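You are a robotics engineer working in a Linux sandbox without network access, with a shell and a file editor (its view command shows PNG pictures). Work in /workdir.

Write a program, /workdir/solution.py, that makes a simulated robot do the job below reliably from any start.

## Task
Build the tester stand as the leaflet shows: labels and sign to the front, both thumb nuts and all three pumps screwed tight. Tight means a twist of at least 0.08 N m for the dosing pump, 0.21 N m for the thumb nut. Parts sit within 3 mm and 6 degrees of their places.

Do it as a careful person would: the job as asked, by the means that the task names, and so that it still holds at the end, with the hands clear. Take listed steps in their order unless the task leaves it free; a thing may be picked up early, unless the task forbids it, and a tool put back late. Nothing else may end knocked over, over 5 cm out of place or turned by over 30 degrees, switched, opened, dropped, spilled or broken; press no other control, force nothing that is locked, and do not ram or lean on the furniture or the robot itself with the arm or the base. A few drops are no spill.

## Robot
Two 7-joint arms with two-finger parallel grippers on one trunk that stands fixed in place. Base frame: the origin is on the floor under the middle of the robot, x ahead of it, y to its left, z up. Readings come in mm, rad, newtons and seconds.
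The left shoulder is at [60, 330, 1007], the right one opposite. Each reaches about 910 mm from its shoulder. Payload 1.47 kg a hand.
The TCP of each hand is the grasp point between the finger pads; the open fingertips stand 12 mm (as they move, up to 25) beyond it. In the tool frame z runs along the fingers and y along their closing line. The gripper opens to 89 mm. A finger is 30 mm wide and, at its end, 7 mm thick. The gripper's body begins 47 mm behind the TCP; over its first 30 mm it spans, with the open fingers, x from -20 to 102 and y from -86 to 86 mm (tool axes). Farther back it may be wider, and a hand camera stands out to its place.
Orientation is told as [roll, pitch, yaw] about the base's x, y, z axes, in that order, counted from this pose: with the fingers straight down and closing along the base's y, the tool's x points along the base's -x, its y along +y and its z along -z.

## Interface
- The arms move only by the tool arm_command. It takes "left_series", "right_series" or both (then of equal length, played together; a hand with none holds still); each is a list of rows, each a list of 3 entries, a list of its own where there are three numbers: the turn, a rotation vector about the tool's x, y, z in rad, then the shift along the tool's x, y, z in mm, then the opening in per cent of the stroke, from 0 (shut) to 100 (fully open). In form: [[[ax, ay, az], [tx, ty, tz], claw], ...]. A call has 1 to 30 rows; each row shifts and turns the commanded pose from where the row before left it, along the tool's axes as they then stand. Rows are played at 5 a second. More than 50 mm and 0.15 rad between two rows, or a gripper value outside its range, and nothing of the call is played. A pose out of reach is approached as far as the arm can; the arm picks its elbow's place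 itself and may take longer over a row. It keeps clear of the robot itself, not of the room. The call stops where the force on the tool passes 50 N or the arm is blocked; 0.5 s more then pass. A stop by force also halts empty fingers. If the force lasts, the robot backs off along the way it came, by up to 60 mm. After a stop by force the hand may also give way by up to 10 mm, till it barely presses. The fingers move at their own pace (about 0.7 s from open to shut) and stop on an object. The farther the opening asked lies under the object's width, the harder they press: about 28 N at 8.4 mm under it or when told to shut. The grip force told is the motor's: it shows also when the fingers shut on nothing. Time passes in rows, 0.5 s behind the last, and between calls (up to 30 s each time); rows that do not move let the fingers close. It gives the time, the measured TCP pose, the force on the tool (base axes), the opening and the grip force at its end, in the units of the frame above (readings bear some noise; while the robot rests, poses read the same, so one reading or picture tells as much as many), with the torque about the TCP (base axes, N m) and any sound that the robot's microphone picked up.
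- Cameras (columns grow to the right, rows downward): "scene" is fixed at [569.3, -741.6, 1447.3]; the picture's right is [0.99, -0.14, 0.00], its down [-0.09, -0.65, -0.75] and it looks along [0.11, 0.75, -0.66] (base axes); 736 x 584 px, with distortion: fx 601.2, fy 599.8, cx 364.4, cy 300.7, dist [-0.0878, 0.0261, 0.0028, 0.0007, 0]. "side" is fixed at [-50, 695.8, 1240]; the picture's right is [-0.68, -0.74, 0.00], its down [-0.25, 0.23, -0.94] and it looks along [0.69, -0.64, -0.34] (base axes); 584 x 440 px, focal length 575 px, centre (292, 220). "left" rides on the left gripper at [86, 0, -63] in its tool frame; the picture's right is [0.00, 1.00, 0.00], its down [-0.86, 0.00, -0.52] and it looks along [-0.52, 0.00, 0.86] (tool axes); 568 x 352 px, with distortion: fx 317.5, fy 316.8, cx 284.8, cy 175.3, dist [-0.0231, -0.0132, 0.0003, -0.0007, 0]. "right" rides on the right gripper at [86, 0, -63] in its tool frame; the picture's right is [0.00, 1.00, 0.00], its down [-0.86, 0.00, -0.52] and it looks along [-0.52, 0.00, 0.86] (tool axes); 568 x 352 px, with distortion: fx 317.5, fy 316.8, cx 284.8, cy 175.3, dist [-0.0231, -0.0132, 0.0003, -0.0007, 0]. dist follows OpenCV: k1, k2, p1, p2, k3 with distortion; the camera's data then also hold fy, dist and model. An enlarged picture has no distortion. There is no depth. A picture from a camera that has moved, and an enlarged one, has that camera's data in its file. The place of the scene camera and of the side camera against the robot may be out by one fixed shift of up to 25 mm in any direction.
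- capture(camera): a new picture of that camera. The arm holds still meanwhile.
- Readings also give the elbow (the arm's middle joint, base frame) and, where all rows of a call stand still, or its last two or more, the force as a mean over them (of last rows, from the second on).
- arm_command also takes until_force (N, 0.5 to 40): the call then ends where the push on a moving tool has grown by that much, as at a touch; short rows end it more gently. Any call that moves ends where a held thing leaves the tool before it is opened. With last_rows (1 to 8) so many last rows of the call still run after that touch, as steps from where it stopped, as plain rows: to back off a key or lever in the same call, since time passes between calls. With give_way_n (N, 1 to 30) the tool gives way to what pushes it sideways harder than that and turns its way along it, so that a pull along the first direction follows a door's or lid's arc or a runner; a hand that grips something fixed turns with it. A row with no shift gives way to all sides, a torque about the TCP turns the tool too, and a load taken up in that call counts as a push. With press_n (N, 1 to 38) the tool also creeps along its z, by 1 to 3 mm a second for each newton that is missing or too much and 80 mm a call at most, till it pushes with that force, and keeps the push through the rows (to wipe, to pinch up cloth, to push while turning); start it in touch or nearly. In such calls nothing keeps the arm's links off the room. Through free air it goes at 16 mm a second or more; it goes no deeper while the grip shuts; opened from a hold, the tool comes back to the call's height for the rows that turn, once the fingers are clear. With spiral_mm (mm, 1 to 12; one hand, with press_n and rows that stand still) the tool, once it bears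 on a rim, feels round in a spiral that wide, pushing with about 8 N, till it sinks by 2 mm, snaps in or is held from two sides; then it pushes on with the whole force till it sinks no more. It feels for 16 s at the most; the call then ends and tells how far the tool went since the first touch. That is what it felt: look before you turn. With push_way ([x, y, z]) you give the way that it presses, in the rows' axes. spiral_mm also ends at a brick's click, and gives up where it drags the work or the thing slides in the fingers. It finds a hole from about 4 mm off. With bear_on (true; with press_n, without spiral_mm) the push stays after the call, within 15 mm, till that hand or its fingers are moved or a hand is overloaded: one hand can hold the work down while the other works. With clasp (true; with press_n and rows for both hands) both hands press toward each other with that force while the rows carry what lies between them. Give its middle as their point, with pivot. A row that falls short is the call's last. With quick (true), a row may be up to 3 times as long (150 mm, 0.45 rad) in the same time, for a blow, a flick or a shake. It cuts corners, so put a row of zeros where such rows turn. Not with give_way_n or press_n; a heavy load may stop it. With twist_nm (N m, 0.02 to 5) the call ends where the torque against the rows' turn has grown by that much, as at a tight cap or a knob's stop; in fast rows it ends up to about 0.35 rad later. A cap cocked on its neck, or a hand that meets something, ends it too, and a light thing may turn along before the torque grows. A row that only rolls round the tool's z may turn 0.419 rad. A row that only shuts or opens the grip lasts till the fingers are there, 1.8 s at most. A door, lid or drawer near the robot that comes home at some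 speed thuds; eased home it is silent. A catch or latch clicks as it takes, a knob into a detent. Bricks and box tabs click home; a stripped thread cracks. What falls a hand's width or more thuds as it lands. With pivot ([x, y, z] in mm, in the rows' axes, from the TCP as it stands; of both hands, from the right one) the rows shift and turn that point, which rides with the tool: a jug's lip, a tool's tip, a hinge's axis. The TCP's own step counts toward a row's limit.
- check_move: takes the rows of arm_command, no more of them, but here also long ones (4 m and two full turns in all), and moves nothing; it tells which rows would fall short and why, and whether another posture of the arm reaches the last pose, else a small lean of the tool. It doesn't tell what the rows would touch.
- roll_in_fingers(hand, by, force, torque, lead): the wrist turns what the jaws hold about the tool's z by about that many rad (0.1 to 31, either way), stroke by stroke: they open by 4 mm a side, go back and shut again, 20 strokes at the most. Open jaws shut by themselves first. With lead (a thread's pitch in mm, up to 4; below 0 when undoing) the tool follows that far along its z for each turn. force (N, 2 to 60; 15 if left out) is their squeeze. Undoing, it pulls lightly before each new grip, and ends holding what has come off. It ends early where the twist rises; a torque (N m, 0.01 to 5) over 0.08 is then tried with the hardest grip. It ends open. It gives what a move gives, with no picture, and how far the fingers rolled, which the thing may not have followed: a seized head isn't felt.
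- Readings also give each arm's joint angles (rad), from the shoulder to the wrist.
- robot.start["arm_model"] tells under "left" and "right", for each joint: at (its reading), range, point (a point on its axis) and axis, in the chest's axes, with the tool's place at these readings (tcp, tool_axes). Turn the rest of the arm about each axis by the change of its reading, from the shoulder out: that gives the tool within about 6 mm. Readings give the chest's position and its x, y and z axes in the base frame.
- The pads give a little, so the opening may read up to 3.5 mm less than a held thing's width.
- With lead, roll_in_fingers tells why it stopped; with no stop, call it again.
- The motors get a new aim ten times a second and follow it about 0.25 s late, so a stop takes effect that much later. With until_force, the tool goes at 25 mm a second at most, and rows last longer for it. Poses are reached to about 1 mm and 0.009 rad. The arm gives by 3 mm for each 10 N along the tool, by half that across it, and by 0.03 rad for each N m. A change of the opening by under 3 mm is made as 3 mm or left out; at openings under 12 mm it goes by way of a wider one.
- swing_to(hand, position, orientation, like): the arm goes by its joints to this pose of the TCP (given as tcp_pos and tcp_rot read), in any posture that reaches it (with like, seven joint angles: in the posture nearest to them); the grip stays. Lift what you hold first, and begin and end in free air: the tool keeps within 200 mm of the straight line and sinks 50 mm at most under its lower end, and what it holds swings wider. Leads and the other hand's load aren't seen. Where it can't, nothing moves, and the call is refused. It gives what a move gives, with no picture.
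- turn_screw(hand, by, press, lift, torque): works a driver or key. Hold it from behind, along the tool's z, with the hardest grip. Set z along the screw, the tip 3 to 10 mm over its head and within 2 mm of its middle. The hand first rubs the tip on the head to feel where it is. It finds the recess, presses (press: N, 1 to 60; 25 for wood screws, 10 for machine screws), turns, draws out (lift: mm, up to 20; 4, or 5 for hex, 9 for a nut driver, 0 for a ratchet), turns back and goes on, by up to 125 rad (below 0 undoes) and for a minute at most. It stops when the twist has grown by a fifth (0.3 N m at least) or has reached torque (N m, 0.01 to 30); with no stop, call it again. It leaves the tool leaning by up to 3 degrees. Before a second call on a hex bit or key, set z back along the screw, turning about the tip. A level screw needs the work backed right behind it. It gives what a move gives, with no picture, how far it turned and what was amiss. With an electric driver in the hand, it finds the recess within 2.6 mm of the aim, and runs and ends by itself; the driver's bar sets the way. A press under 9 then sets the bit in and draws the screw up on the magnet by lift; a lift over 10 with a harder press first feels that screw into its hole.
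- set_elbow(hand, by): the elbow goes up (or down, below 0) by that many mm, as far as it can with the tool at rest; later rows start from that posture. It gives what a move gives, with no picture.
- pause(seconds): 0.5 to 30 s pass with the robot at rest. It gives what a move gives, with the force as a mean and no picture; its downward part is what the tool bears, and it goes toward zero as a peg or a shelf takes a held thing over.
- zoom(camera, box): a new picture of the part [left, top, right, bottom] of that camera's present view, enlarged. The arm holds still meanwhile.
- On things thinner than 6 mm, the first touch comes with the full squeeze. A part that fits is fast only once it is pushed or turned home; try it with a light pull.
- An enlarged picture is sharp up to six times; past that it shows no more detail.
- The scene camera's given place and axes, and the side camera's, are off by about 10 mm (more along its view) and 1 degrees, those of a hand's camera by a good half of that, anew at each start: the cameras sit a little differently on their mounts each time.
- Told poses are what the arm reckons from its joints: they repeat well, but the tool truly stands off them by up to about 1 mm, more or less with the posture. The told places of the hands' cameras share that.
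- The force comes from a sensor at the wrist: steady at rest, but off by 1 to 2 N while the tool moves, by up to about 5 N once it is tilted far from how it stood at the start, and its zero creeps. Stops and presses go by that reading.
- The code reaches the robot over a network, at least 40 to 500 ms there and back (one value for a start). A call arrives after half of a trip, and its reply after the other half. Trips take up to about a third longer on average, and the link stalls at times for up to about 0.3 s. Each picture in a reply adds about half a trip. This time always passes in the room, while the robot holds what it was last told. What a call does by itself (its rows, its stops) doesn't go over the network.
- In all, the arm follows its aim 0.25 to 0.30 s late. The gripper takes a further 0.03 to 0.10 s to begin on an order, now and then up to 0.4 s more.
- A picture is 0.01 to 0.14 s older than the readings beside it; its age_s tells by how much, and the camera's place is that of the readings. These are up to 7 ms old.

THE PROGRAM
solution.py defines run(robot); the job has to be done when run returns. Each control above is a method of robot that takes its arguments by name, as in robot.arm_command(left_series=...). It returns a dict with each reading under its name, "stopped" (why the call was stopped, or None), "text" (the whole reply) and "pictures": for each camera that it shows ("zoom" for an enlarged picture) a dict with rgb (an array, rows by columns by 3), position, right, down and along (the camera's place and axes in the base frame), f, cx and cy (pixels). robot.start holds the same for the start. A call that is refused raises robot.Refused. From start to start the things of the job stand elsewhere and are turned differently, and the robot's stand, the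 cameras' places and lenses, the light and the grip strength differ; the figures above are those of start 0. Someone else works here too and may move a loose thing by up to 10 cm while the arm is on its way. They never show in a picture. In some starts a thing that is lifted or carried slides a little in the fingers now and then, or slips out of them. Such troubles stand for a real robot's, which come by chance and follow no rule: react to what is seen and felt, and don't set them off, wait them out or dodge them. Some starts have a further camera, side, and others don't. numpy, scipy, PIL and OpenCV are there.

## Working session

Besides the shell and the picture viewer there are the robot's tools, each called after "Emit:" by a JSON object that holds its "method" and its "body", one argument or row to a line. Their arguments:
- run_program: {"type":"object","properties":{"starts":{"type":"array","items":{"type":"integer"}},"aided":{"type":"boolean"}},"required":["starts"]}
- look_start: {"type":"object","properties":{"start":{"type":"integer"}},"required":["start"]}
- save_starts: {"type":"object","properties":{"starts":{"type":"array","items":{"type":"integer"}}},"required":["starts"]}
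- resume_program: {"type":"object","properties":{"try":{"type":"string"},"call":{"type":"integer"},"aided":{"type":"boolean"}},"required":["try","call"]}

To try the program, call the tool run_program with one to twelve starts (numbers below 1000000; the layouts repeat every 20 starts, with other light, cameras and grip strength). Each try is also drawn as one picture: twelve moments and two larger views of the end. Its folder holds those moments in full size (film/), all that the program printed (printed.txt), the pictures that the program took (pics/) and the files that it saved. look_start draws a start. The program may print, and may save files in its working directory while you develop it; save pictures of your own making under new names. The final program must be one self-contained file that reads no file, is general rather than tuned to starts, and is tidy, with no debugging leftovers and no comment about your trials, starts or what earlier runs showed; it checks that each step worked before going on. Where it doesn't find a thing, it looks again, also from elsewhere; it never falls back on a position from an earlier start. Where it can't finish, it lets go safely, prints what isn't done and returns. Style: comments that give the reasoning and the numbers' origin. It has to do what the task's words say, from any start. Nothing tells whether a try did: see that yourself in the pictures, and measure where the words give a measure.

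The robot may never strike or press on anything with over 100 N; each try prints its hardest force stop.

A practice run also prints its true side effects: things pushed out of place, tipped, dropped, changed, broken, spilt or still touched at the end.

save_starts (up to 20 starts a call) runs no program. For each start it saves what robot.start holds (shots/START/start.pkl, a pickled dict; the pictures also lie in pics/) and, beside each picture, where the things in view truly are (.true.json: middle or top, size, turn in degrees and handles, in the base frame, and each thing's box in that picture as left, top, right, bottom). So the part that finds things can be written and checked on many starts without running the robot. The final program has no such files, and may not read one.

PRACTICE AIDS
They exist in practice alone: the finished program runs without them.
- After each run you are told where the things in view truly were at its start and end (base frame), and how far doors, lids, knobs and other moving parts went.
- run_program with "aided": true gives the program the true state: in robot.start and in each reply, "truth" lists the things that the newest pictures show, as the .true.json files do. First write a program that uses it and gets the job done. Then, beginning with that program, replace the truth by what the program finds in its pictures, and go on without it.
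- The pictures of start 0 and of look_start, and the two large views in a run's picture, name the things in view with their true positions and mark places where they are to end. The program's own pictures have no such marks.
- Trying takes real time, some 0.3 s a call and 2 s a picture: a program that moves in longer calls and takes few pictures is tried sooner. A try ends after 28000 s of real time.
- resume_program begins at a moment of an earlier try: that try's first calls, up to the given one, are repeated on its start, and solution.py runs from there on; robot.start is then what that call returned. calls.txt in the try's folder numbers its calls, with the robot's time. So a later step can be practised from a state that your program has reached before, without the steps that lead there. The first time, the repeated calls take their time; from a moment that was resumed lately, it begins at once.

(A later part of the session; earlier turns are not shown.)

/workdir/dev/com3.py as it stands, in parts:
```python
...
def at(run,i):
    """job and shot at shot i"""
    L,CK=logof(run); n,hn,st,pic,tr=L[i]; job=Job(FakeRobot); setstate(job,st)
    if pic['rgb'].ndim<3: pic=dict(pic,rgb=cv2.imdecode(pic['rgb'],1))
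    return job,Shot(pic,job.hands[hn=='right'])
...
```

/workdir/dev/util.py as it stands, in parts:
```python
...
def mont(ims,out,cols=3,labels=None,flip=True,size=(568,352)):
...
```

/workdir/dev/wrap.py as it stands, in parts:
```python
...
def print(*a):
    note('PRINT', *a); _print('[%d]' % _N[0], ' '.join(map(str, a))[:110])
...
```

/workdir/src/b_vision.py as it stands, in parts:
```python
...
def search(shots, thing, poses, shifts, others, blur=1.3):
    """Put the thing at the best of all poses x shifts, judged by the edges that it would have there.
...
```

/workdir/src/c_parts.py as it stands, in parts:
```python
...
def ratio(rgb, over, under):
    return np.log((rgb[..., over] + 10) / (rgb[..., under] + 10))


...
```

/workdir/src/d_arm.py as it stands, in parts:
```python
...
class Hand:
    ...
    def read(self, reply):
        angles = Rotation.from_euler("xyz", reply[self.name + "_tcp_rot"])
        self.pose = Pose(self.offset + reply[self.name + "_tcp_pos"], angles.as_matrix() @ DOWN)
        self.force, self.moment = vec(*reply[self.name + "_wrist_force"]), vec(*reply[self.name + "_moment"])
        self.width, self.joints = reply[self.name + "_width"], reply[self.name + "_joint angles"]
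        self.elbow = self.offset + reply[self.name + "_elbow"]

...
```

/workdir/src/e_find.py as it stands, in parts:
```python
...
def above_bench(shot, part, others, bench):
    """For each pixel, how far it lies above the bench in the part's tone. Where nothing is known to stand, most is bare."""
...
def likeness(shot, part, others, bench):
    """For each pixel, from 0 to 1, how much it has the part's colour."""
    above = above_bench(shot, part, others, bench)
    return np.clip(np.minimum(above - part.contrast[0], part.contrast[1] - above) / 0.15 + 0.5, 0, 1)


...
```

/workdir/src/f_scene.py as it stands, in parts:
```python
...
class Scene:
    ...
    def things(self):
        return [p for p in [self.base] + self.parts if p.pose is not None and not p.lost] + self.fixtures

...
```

```bash
cd /workdir; grep -n "LOCATE\|# plan\|# drag" runs/064_start25/trace.txt | head -12 | cut -c1-230; n=$(grep -m1 "LOCATE" runs/064_start25/trace.txt | grep -o 'call [0-9]*' | cut -c6-); dev/T 064_start25 $((n-12)) $((n+4))
```

```text
52:   # plan orange bottle right grip (-0.0, -6.5, 80.7; yaw -90.0, tilt 16.0) tool (558.0, 92.9, 820.7; yaw -58.7, tilt 16.0) to (709.8, -72.4, 754.0; yaw 0.0, tilt 0.0) (709.8, -78.9, 834.7; yaw -90.0, tilt 16.0)
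82:   # plan yellow bottle left grip (0.0, 6.5, 80.7; yaw 90.0, tilt 16.0) tool (569.7, 313.4, 820.7; yaw 96.3, tilt 16.0) to (710.0, 70.9, 753.9; yaw 0.0, tilt 0.0) (710.0, 77.4, 834.6; yaw 90.0, tilt 16.0)
113:   # plan green bottle left grip (-6.5, 0.0, 80.7; yaw 180.0, tilt 16.0) tool (565.2, 404.1, 820.7; yaw 158.0, tilt 16.0) to (710.4, -0.4, 754.2; yaw 0.1, tilt 0.0) (703.9, -0.4, 834.9; yaw -179.9, tilt 16.0)
143:   # plan locking plate left grip (0.0, 4.8, 16.5; yaw 90.0, tilt 12.0) tool (685.0, 334.5, 772.5; yaw 89.9, tilt 12.0) to (710.0, -0.5, 836.1; yaw 0.1, tilt 0.0) (710.0, 4.3, 852.6; yaw 90.1, tilt 12.0)
170:   # plan dosing pump right grip (-2.5, -0.3, 28.5; yaw -172.5, tilt 6.0) tool (752.2, -370.1, 860.6; yaw -172.5, tilt 6.0) to (709.6, -72.9, 853.9; yaw 0.0, tilt 0.0) (707.1, -73.2, 882.4; yaw -172.5, tilt 6.0)
187:   # ==== LOCATE 0 dosing pump call 113 shot 23
357:   # plan dosing pump right grip (-9.9, -1.3, 31.1; yaw -172.5, tilt 24.0) tool (796.9, -615.2, 877.6; yaw -61.1, tilt 63.7) to (709.6, -72.9, 853.9; yaw 0.0, tilt 0.0) (699.7, -74.2, 885.0; yaw -172.5, tilt 24.0)
362:   # ==== LOCATE 1 dosing pump call 126 shot 28
571:   # plan dosing pump right grip (-2.5, -0.3, 28.5; yaw -172.5, tilt 6.0) tool (720.6, -629.3, 891.2; yaw -62.7, tilt 23.2) to (709.6, -72.9, 853.9; yaw 0.0, tilt 0.0) (707.1, -73.2, 882.4; yaw -172.5, tilt 6.0)
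576:   # ==== LOCATE 2 dosing pump call 141 shot 33
784:   # ==== LOCATE 3 dosing pump call 154 shot 38
871:   # plan dosing pump right grip (12.6, -16.5, 13.6; yaw 127.5, tilt 70.0) tool (777.6, -637.8, 879.6; yaw -71.7, tilt 44.7) to (608.3, -450.0, 755.5; yaw -135.0, tilt 90.0) (621.0, -443.6, 775.8; yaw 45.0, tilt 23.4)
101 swin l n=0  (479.8, 399.9, 1021.5; yaw -179.8, tilt 0.3) F[-0.4 -0.4  0.1] w=88.4
102 r n=8  (751.5, -367.9, 928.8; yaw -172.4, tilt 5.8) F[-0.2 -0.1  0.3] w=88.7
103 capt r shot 22
104 r n=1  (751.5, -367.6, 929.5; yaw -172.4, tilt 5.9) F[-0.3 -0.1  0.3] w=42.8
105 r n=2  (751.3, -369.6, 915.0; yaw -172.4, tilt 6.2) F[-0.2 -0.1  0.3] w=42.8
106 r n=15 {'until_force': 4.0} (751.6, -369.8, 859.8; yaw -172.4, tilt 6.2) F[-0.1  0.   0.5] w=42.8
107 r n=1  (751.8, -369.6, 860.2; yaw -172.4, tilt 6.0) F[0.  0.3 1. ] w=30.8
108 r n=24 {'until_force': 12.0} (751.2, -369.9, 950.6; yaw -172.4, tilt 5.9) F[-0.2 -0.1  0.6] w=30.8
109 r n=2  (751.4, -370.0, 994.1; yaw -172.4, tilt 5.7) F[-0.3  0.   0.3] w=88.7
110 r n=3  (751.4, -370.2, 994.2; yaw -172.4, tilt 5.8) F[-0.1  0.1  0.4] w=88.7
111 r n=1  (751.4, -370.2, 994.2; yaw -172.4, tilt 5.8) F[-0.3  0.1  0.4] w=18.9
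   # PRINT trouble: the right hand stopped: HARNESS drop at [ 751. -370.  994.]
112 r n=2  (751.4, -370.2, 994.2; yaw -172.4, tilt 5.8) F[-0.4  0.   0.4] w=18.9
113 r n=1  (751.4, -370.2, 994.2; yaw -172.4, tilt 5.8) F[-0.2  0.1  0.3] w=42.8
   # ==== LOCATE 0 dosing pump call 113 shot 23
114 r n=25  (627.3, -399.7, 990.2; yaw 15.0, tilt 4.0) F[-0.3  0.1  0.5] w=88.7
115 capt r shot 23
116 r n=30  (708.1, -325.0, 981.0; yaw -121.8, tilt 4.4) F[-0.4  0.1  0.4] w=88.7
117 r n=8  (726.8, -308.5, 980.4; yaw -70.1, tilt 6.0) F[-0.2 -0.2  0.2] w=88.7
```

```bash
cd /workdir; cat > /tmp/c.py <<'E'
import re,glob
for d in sorted(glob.glob('/workdir/runs/064_*')):
    print(d[-7:]); c=[]; shot=None;L=None
    for l in open(d+'/trace.txt'):
        if 'capt' in l: c=[]; shot=l.split()[-1]
        if 'LOCATE' in l: L=l.split()[3]
        if '# cand' in l: c.append((float(l.split('merit')[1].split()[0]),l.split()[4],l.split('share')[1].split()[0],l.split('unrest')[1].split()[0]))
        if '# found' in l: print('  L',L,'shot',shot,max(c),re.search(r'\(([^;]*);',l).group(1),l.split('tilt')[1].split(')')[0])
E
python3 /tmp/c.py
```

```text
_start0
  L 0 shot 36 (1.26, 'False', '0.52', '4.4') 699.1, -236.4, 758.5  88.3
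  L 1 shot 45 (1.41, 'True', '0.51', '0.2') 707.9, -239.2, 754.9  89.9
  L 2 shot 54 (1.25, 'False', '0.53', '15.3') 720.8, -223.5, 735.0  30.2
  L 3 shot 88 (1.37, 'True', '0.51', '1.0') 705.5, -234.0, 756.5  83.1
  L 4 shot 96 (1.43, 'False', '0.70', '84.5') 738.7, -663.7, 827.4  58.8
  L 5 shot 114 (1.39, 'True', '0.51', '0.1') 703.2, -215.1, 757.7  88.7
  L 6 shot 145 (1.11, 'False', '0.52', '26.9') 767.0, 371.8, 751.7  89.1
  L 7 shot 148 (1.22, 'True', '0.61', '0.0') 779.3, 211.3, 785.1  80.2
  L 8 shot 154 (1.56, 'False', '0.72', '2.8') 715.1, -198.8, 754.5  89.6
  L 9 shot 182 (1.28, 'False', '0.52', '3.6') 716.1, -235.2, 756.6  89.8
  L 10 shot 191 (1.49, 'True', '0.57', '0.0') 789.4, -278.3, 757.1  80.3
  L 11 shot 199 (1.83, 'True', '0.89', '1.0') 714.4, -199.6, 756.2  85.7
  L 12 shot 209 (1.27, 'False', '0.54', '78.4') 743.4, -667.3, 821.9  59.6
  L 13 shot 226 (1.55, 'True', '0.66', '0.2') 716.6, -193.8, 757.3  80.3
  L 14 shot 235 (1.2, 'False', '0.60', '51.3') 731.3, 46.1, 776.7  27.1
_start1
  L 0 shot 28 (1.44, 'False', '0.70', '102.7') 765.7, -526.1, 858.3  85.1
  L 1 shot 32 (1.61, 'True', '0.70', '0.0') 815.3, -268.9, 757.4  80.3
  L 2 shot 33 (1.36, 'False', '0.76', '62.8') 890.1, 48.1, 817.9  86.8
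  L 3 shot 38 (1.77, 'True', '0.84', '0.9') 521.9, -126.8, 756.0  89.4
_start2
  L 0 shot 28 (1.53, 'False', '0.81', '9.3') 512.2, -140.3, 755.6  89.7
  L 1 shot 34 (1.02, 'False', '0.52', '19.7') 738.7, -190.1, 762.0  40.2
  L 2 shot 37 (1.73, 'False', '1.00', '95.1') 804.1, -536.9, 848.7  89.7
  L 3 shot 48 (1.77, 'True', '0.81', '0.5') 513.7, -149.3, 757.4  80.3
  L 4 shot 52 (1.15, 'False', '0.62', '16.3') 744.3, -195.1, 744.7  86.1
  L 5 shot 65 (1.27, 'True', '0.52', '0.5') 741.6, -47.7, 789.7  72.6
  L 6 shot 75 (1.53, 'False', '0.81', '10.3') 514.7, -143.0, 757.9  80.0
  L 7 shot 81 (0.66, 'False', '0.54', '31.5') 701.4, -2.3, 838.5  82.9
  L 8 shot 86 (1.54, 'False', '0.82', '9.8') 514.9, -143.0, 757.9  80.1
  L 9 shot 92 (0.99, 'True', '0.86', '2.2') 749.3, -36.6, 788.2  76.0
  L 10 shot 93 (1.78, 'True', '0.92', '0.0') 783.9, -217.6, 757.0  80.3
  L 11 shot 99 (1.78, 'True', '0.83', '0.5') 514.0, -156.2, 757.5  80.3
  L 12 shot 104 (1.73, 'True', '0.79', '0.5') 524.4, -185.7, 757.4  80.5
  L 13 shot 113 (1.8, 'True', '0.87', '1.0') 545.1, -437.9, 755.7  89.1
start25
  L 0 shot 26 (1.41, 'False', '0.73', '112.6') 810.4, -642.7, 866.4  87.5
  L 1 shot 31 (1.37, 'False', '0.64', '117.1') 728.3, -638.1, 865.0  29.0
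  L 2 shot 37 (1.2, 'False', '0.58', '8.0') 749.0, -373.3, 842.5  78.2
  L 3 shot 39 (1.36, 'False', '0.65', '110.4') 788.7, -622.7, 863.3  84.9
  L 4 shot 43 (1.55, 'True', '0.57', '0.1') 748.5, -380.3, 849.8  80.3
  L 5 shot 46 (1.46, 'True', '0.59', '0.0') 743.7, -85.4, 789.9  78.3
  L 6 shot 49 (1.71, 'False', '0.97', '53.8') 755.9, -371.3, 832.5  0.1
  L 7 shot 59 (1.77, 'True', '0.85', '1.0') 519.3, -49.7, 757.0  88.3
  L 8 shot 65 (1.86, 'True', '0.88', '0.0') 867.8, 242.8, 755.5  90.0
  L 9 shot 67 (1.5, 'True', '0.58', '0.0') 775.8, 280.1, 786.0  80.2
  L 10 shot 78 (1.37, 'True', '0.64', '0.2') 718.2, -31.7, 791.3  88.4
  L 11 shot 87 (0.95, 'False', '0.55', '2.1') 729.9, -184.3, 762.5  87.4
  L 12 shot 92 (1.2, 'False', '0.60', '138.7') 537.6, -25.0, 888.8  26.2
  L 13 shot 99 (1.39, 'False', '0.65', '101.5') 758.8, -512.2, 855.8  89.0
  L 14 shot 107 (1.11, 'True', '0.60', '0.0') 731.2, -202.3, 763.9  80.3
  L 15 shot 109 (1.54, 'False', '0.81', '100.3') 810.5, -534.0, 857.0  88.1
  L 16 shot 113 (1.54, 'True', '0.55', '0.0') 800.2, -692.6, 759.0  82.6
  L 17 shot 118 (1.53, 'False', '0.82', '85.4') 894.9, -540.4, 845.4  73.5
_start3
  L 0 shot 24 (1.65, 'True', '0.67', '0.0') 855.6, -63.9, 758.0  80.4
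  L 1 shot 28 (1.65, 'False', '0.90', '53.2') 712.4, -73.1, 857.7  6.7
  L 2 shot 39 (1.66, 'False', '0.96', '13.7') 764.7, -291.4, 843.4  47.0
  L 3 shot 43 (1.94, 'True', '1.00', '0.0') 788.6, -272.3, 758.2  80.2
  L 4 shot 44 (1.9, 'True', '0.92', '0.0') 849.7, -264.3, 758.2  80.2
  L 5 shot 45 (1.56, 'True', '0.65', '0.0') 815.8, -251.9, 757.5  86.0
  L 6 shot 48 (1.0, 'False', '0.84', '15.9') 778.7, -401.5, 747.4  82.8
  L 7 shot 51 (1.42, 'False', '0.69', '118.0') 734.6, -641.1, 876.5  87.0
  L 8 shot 55 (1.1, 'False', '0.61', '19.0') 773.6, -410.4, 755.9  48.7
  L 9 shot 72 (1.81, 'False', '1.00', '2.9') 827.2, -334.0, 755.6  89.9
  L 10 shot 73 (1.56, 'True', '0.63', '0.0') 860.4, -218.1, 755.7  89.9
  L 11 shot 86 (1.44, 'False', '0.71', '122.6') 741.8, -631.8, 874.4  80.9
_start4
  L 0 shot 28 (1.82, 'True', '0.89', '1.0') 518.1, 45.7, 756.3  89.7
```

```bash
cd /workdir; cat > /tmp/v.py <<'E'
exec(open('/workdir/dev/com3.py').read())
ims=[]
for run,i in (('064_start0',199),('064_start0',36),('064_start1',38),('064_start2',93),('064_start3',43),('064_start3',39),('064_start25',37),('064_start2',37),('064_start3',72)):
    j,s=at(run,i); ims.append(np.uint8(np.clip(s.rgb,0,255)))
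mont(ims,'pics/m.png',cols=3,labels=list('abcdefghi'),flip=False,size=(568,352))
E
python3 /tmp/v.py
```

```text
(no output)
```

View /workdir/pics/m.png

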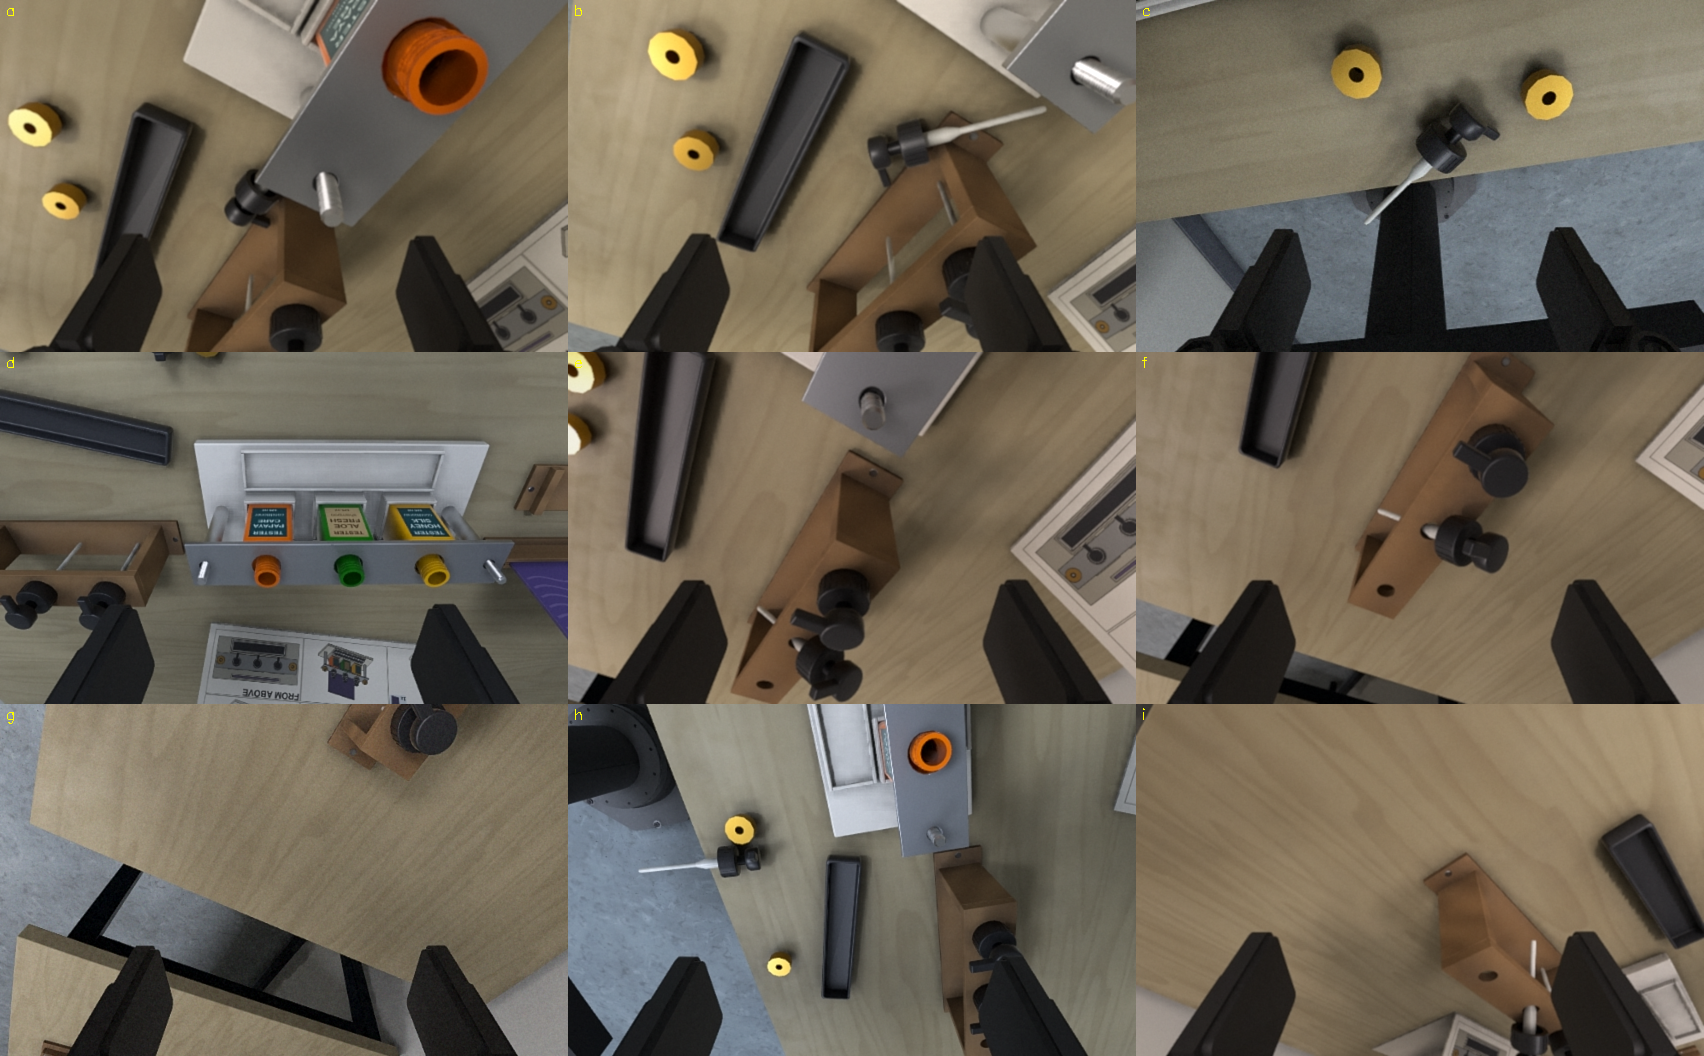

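```bash
cd /workdir; cat > /tmp/v.py <<'E'
exec(open('/workdir/dev/com3.py').read())
ims=[]
for run,i in (('064_start0',199),('064_start0',36),('064_start1',38),('064_start2',93),('064_start3',43),('064_start3',39),('064_start25',37),('064_start2',37),('064_start3',72)):
    j,s=at(run,i); p=j.pumps[0]; o=j.things()
    a=likeness(s,p,o,j.bench)
    p.tone=lambda rgb: ratio(rgb,2,0)
    c=above_bench(s,p,o,j.bench)
    im=np.uint8(np.clip(s.rgb,0,255))//2+60
    im[(a>.5)&(c<0.08)]=(255,0,0); im[(a>.5)&(c>=0.08)]=(255,255,0); im[(a>.5)&(c>=0.15)]=(0,255,0); im[(a>.5)&(c>=0.22)]=(0,0,255)
    ims.append(im)
mont(ims,'pics/m.png',cols=3,labels=list('abcdefghi'),flip=False,size=(568,352))
E
python3 /tmp/v.py
```

```text
(no output)
```

View /workdir/pics/m.png

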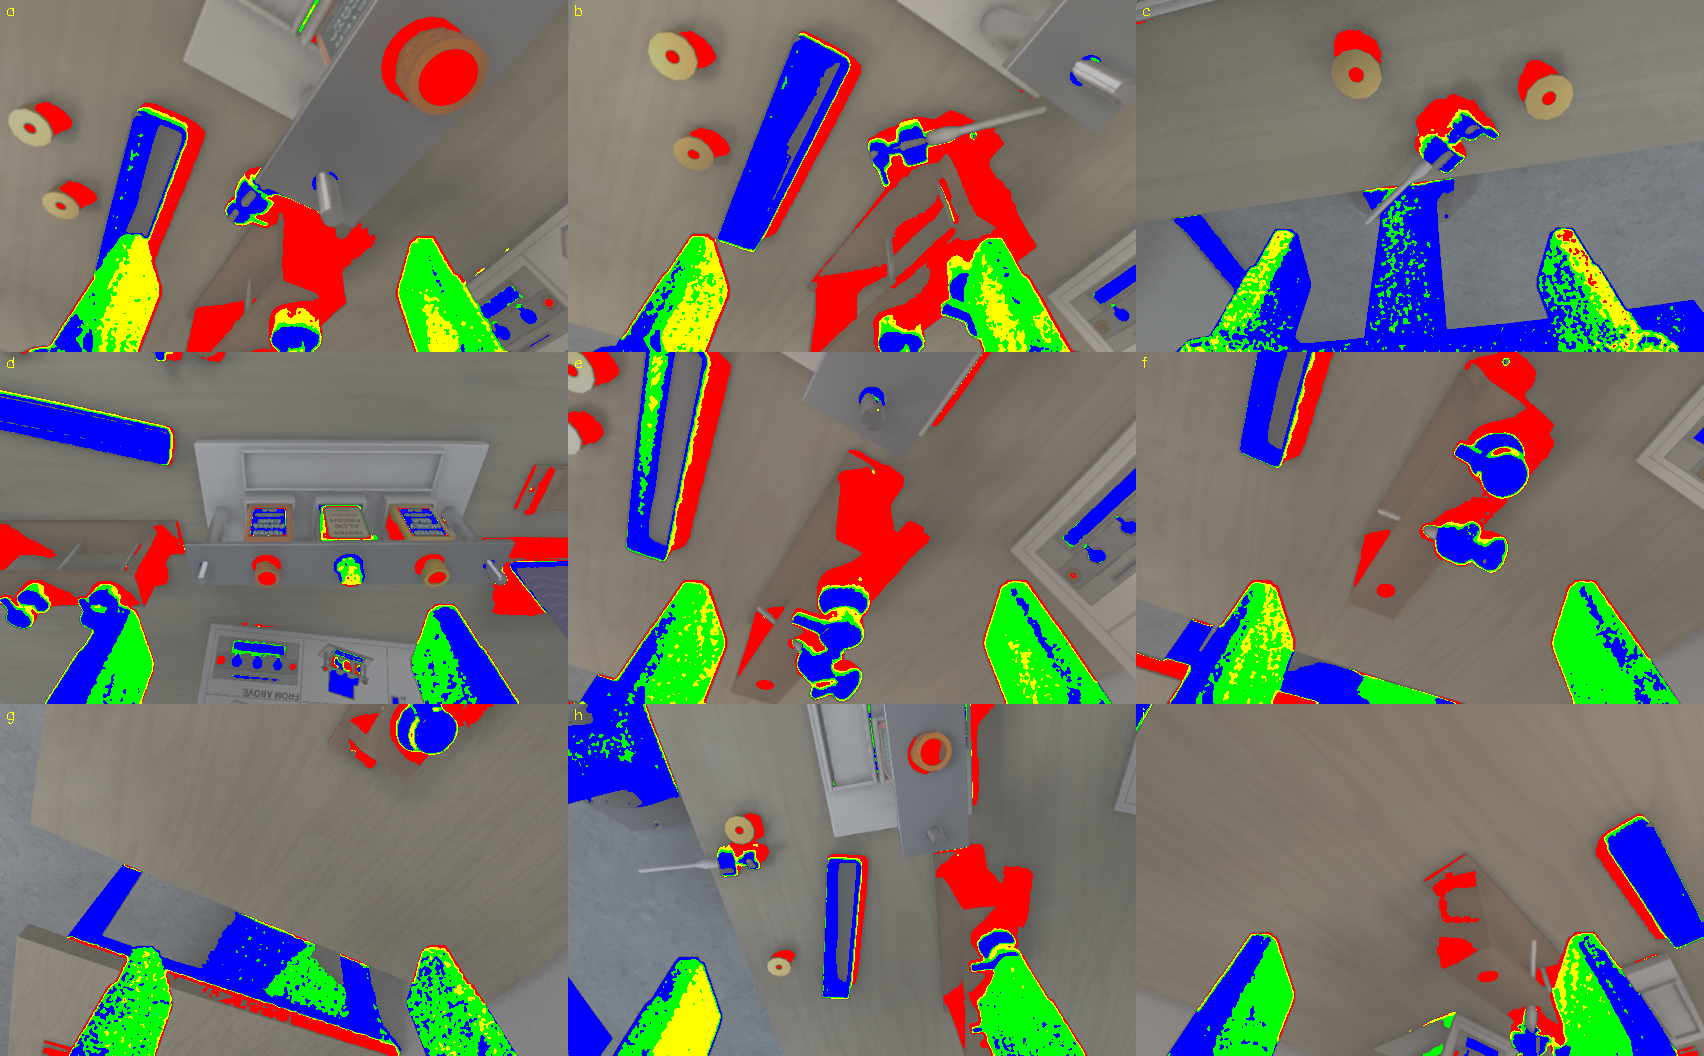

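```bash
cd /workdir; dev/T 064_start1 155 167; dev/T 064_start0 358 361; dev/T 064_start2 123 136 | grep -v capt;  dev/T 064_start0 145 158 | grep -v capt
```

```text
155 capt l shot 38
   # found dosing pump (521.9, -126.8, 756.0; yaw 130.6, tilt 89.4) [ 0.6 -0.8 -0. ]
   # plan dosing pump right grip (6.9, 16.7, 18.7; yaw -112.5, tilt 55.0) tool (533.4, -141.8, 773.9; yaw -50.9, tilt 35.7) to (709.8, -71.4, 853.5; yaw 60.0, tilt 0.0) (698.8, -57.0, 872.2;
156 l n=14  (481.2, 399.6, 1024.6; yaw 179.8, tilt 0.2) F[-1.  -0.2  0.1] w=88.8
157 r n=19  (530.1, -141.3, 844.4; yaw -50.7, tilt 36.0) F[-0.2  0.  -0.1] w=88.8
158 capt r shot 39
159 r n=1  (529.9, -141.6, 844.5; yaw -50.8, tilt 35.9) F[-0.3  0.2 -0.2] w=42.7
160 r n=2  (531.8, -143.4, 829.7; yaw -51.2, tilt 35.3) F[-0.1  0.2  0.2] w=42.7
161 r n=15 {'until_force': 4.0} (533.8, -141.8, 774.6; yaw -51.2, tilt 35.8) F[0.1 0.1 0. ] w=42.7
162 r n=1  (533.7, -141.9, 774.6; yaw -51.2, tilt 35.9) F[0.1 0.1 0.1] w=30.7
163 r n=24 {'until_force': 12.0} (533.9, -141.8, 865.5; yaw -51.8, tilt 35.7) F[ 0.1  0.3 -0.4] w=30.7
164 r n=14  (698.0, -55.8, 985.2; yaw -52.4, tilt 55.2) F[-0.4  0.4 -0.7] w=30.7
165 capt r shot 40
   # PRINT trouble: the stand can't be made out
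166 r n=2  (698.1, -55.9, 985.3; yaw -52.5, tilt 55.1) F[-0.3  0.5 -0.7] w=30.7
167 r n=8  (697.6, -55.8, 1079.3; yaw -52.5, tilt 55.1) F[-0.4  0.6 -0.6] w=30.7
358 r n=19  (704.8, -259.5, 963.4; yaw 169.8, tilt 4.0) F[ 0.3 -0.6  0.2] w=88.8
359 capt r shot 114
   # found dosing pump (703.2, -215.1, 757.7; yaw 31.6, tilt 88.7) [ 0.9  0.5 -0. ]
   # drag right (703.7, -204.1, 791.6; yaw 180.0, tilt 40.0) [-35.36 -35.36   0.  ]
360 r n=8  (705.1, -219.4, 882.9; yaw 177.3, tilt 33.2) F[-4.3 -0.6  3.7] w=0.0 STOP row 7 (right hand): the force on the tool passed its limit at 61 N (the readings are from after the
   # PRINT trouble: the right hand stopped: row 7 (right hand): the force on the tool passed its limit at 61 N (the readings are from after the stop); the commanded pose is now the measured 
361 r n=1  (705.5, -219.6, 882.7; yaw 177.3, tilt 33.2) F[ 0.  -0.4  0. ] w=42.4
   # found dosing pump (512.2, -140.3, 755.6; yaw -11.3, tilt 89.7) [ 1.  -0.2  0. ]
   # drag left (531.5, -142.4, 795.5; yaw -0.0, tilt 0.0) [ 25.  -43.3   0. ]
124 r n=8  (478.6, -400.1, 1021.1; yaw 179.8, tilt 0.5) F[ 0.  -0.1  0. ] w=88.8
125 l n=25  (531.4, -142.6, 834.5; yaw -0.0, tilt 0.3) F[-0.5  0.2  0.2] w=0.0
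126 l n=13 {'until_force': 4.0} (532.6, -143.2, 794.5; yaw 0.1, tilt 0.1) F[-0.5  0.3  0.9] w=0.0 STOP row 13 (left hand): touch
127 l n=2  (532.6, -143.1, 796.8; yaw 0.1, tilt 0.2) F[-0.4  0.2  0.2] w=0.0
128 l n=5 {'until_force': 4.0} (532.4, -143.5, 794.7; yaw 0.1, tilt 0.1) F[-0.3  0.3  1.3] w=0.0 STOP row 5 (left hand): touch
129 l n=11 {'press_n': 5.0} (557.5, -186.7, 779.3; yaw 0.1, tilt 0.2) F[-0.2 -0.1  0.4] w=0.0
130 l n=5  (557.3, -186.0, 850.0; yaw 0.1, tilt 0.6) F[-0.3  0.4  0.5] w=0.0
   # ==== LOCATE 1 dosing pump call 130 shot 29
131 l n=7  (364.1, -130.0, 987.1; yaw 0.2, tilt 3.9) F[-0.9  0.1  0.5] w=88.8
133 l n=30  (486.7, -71.2, 979.9; yaw -137.4, tilt 4.6) F[-0.4  0.   0.3] w=88.8
134 l n=6  (508.2, -60.7, 978.9; yaw -100.2, tilt 6.2) F[-0.6  0.3  0.2] w=88.8
136 l n=12  (479.4, 400.1, 1020.5; yaw 179.9, tilt 0.1) F[-0.4  0.1  0.3] w=88.8
   # found dosing pump (699.1, -236.4, 758.5; yaw 51.0, tilt 88.3) [ 0.7  0.8 -0. ]
   # drag right (695.2, -220.7, 792.3; yaw 180.0, tilt 40.0) [-12.94 -48.3    0.  ]
146 r n=24  (695.3, -220.0, 831.4; yaw -179.8, tilt 40.0) F[0.  0.2 0.3] w=0.0
147 r n=13 {'until_force': 4.0} (695.4, -221.5, 793.1; yaw -179.8, tilt 40.0) F[ 0.1 -0.1  0.2] w=0.0 STOP row 13 (right hand): touch
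148 r n=2  (695.7, -221.3, 794.6; yaw -179.8, tilt 40.0) F[-0.3 -0.1  0.2] w=0.0
149 r n=6 {'until_force': 4.0} (695.6, -221.2, 791.6; yaw -179.8, tilt 40.0) F[-0.3  0.   0.3] w=0.0 STOP row 5 (right hand): touch
150 r n=2  (695.8, -221.4, 794.2; yaw -179.8, tilt 40.0) F[-0.3  0.1  0. ] w=0.0
151 r n=6 {'until_force': 4.0} (694.6, -220.1, 790.7; yaw 179.7, tilt 40.0) F[-0.2  0.1  0.6] w=0.0 STOP row 5 (right hand): touch
152 r n=11 {'press_n': 5.0} (682.1, -268.9, 774.1; yaw 179.7, tilt 40.0) F[-0.2  0.2  0.1] w=0.0
153 r n=5  (681.8, -268.4, 844.1; yaw 179.7, tilt 40.0) F[-0.1  0.   0.1] w=0.0
   # ==== LOCATE 1 dosing pump call 153 shot 37
154 r n=8  (479.4, -400.5, 1021.0; yaw 179.9, tilt 40.2) F[-0.1  0.3 -0.1] w=88.8
155 swin r n=0  (479.5, -399.9, 1021.8; yaw 179.9, tilt 0.1) F[-0.4  0.3  0.1] w=88.8
156 r n=24  (557.3, -215.5, 986.8; yaw -14.7, tilt 4.0) F[-0.1  0.1  0.1] w=88.8
158 r n=13  (693.3, -178.1, 976.8; yaw -100.5, tilt 5.8) F[0.  0.1 0.1] w=88.8
```

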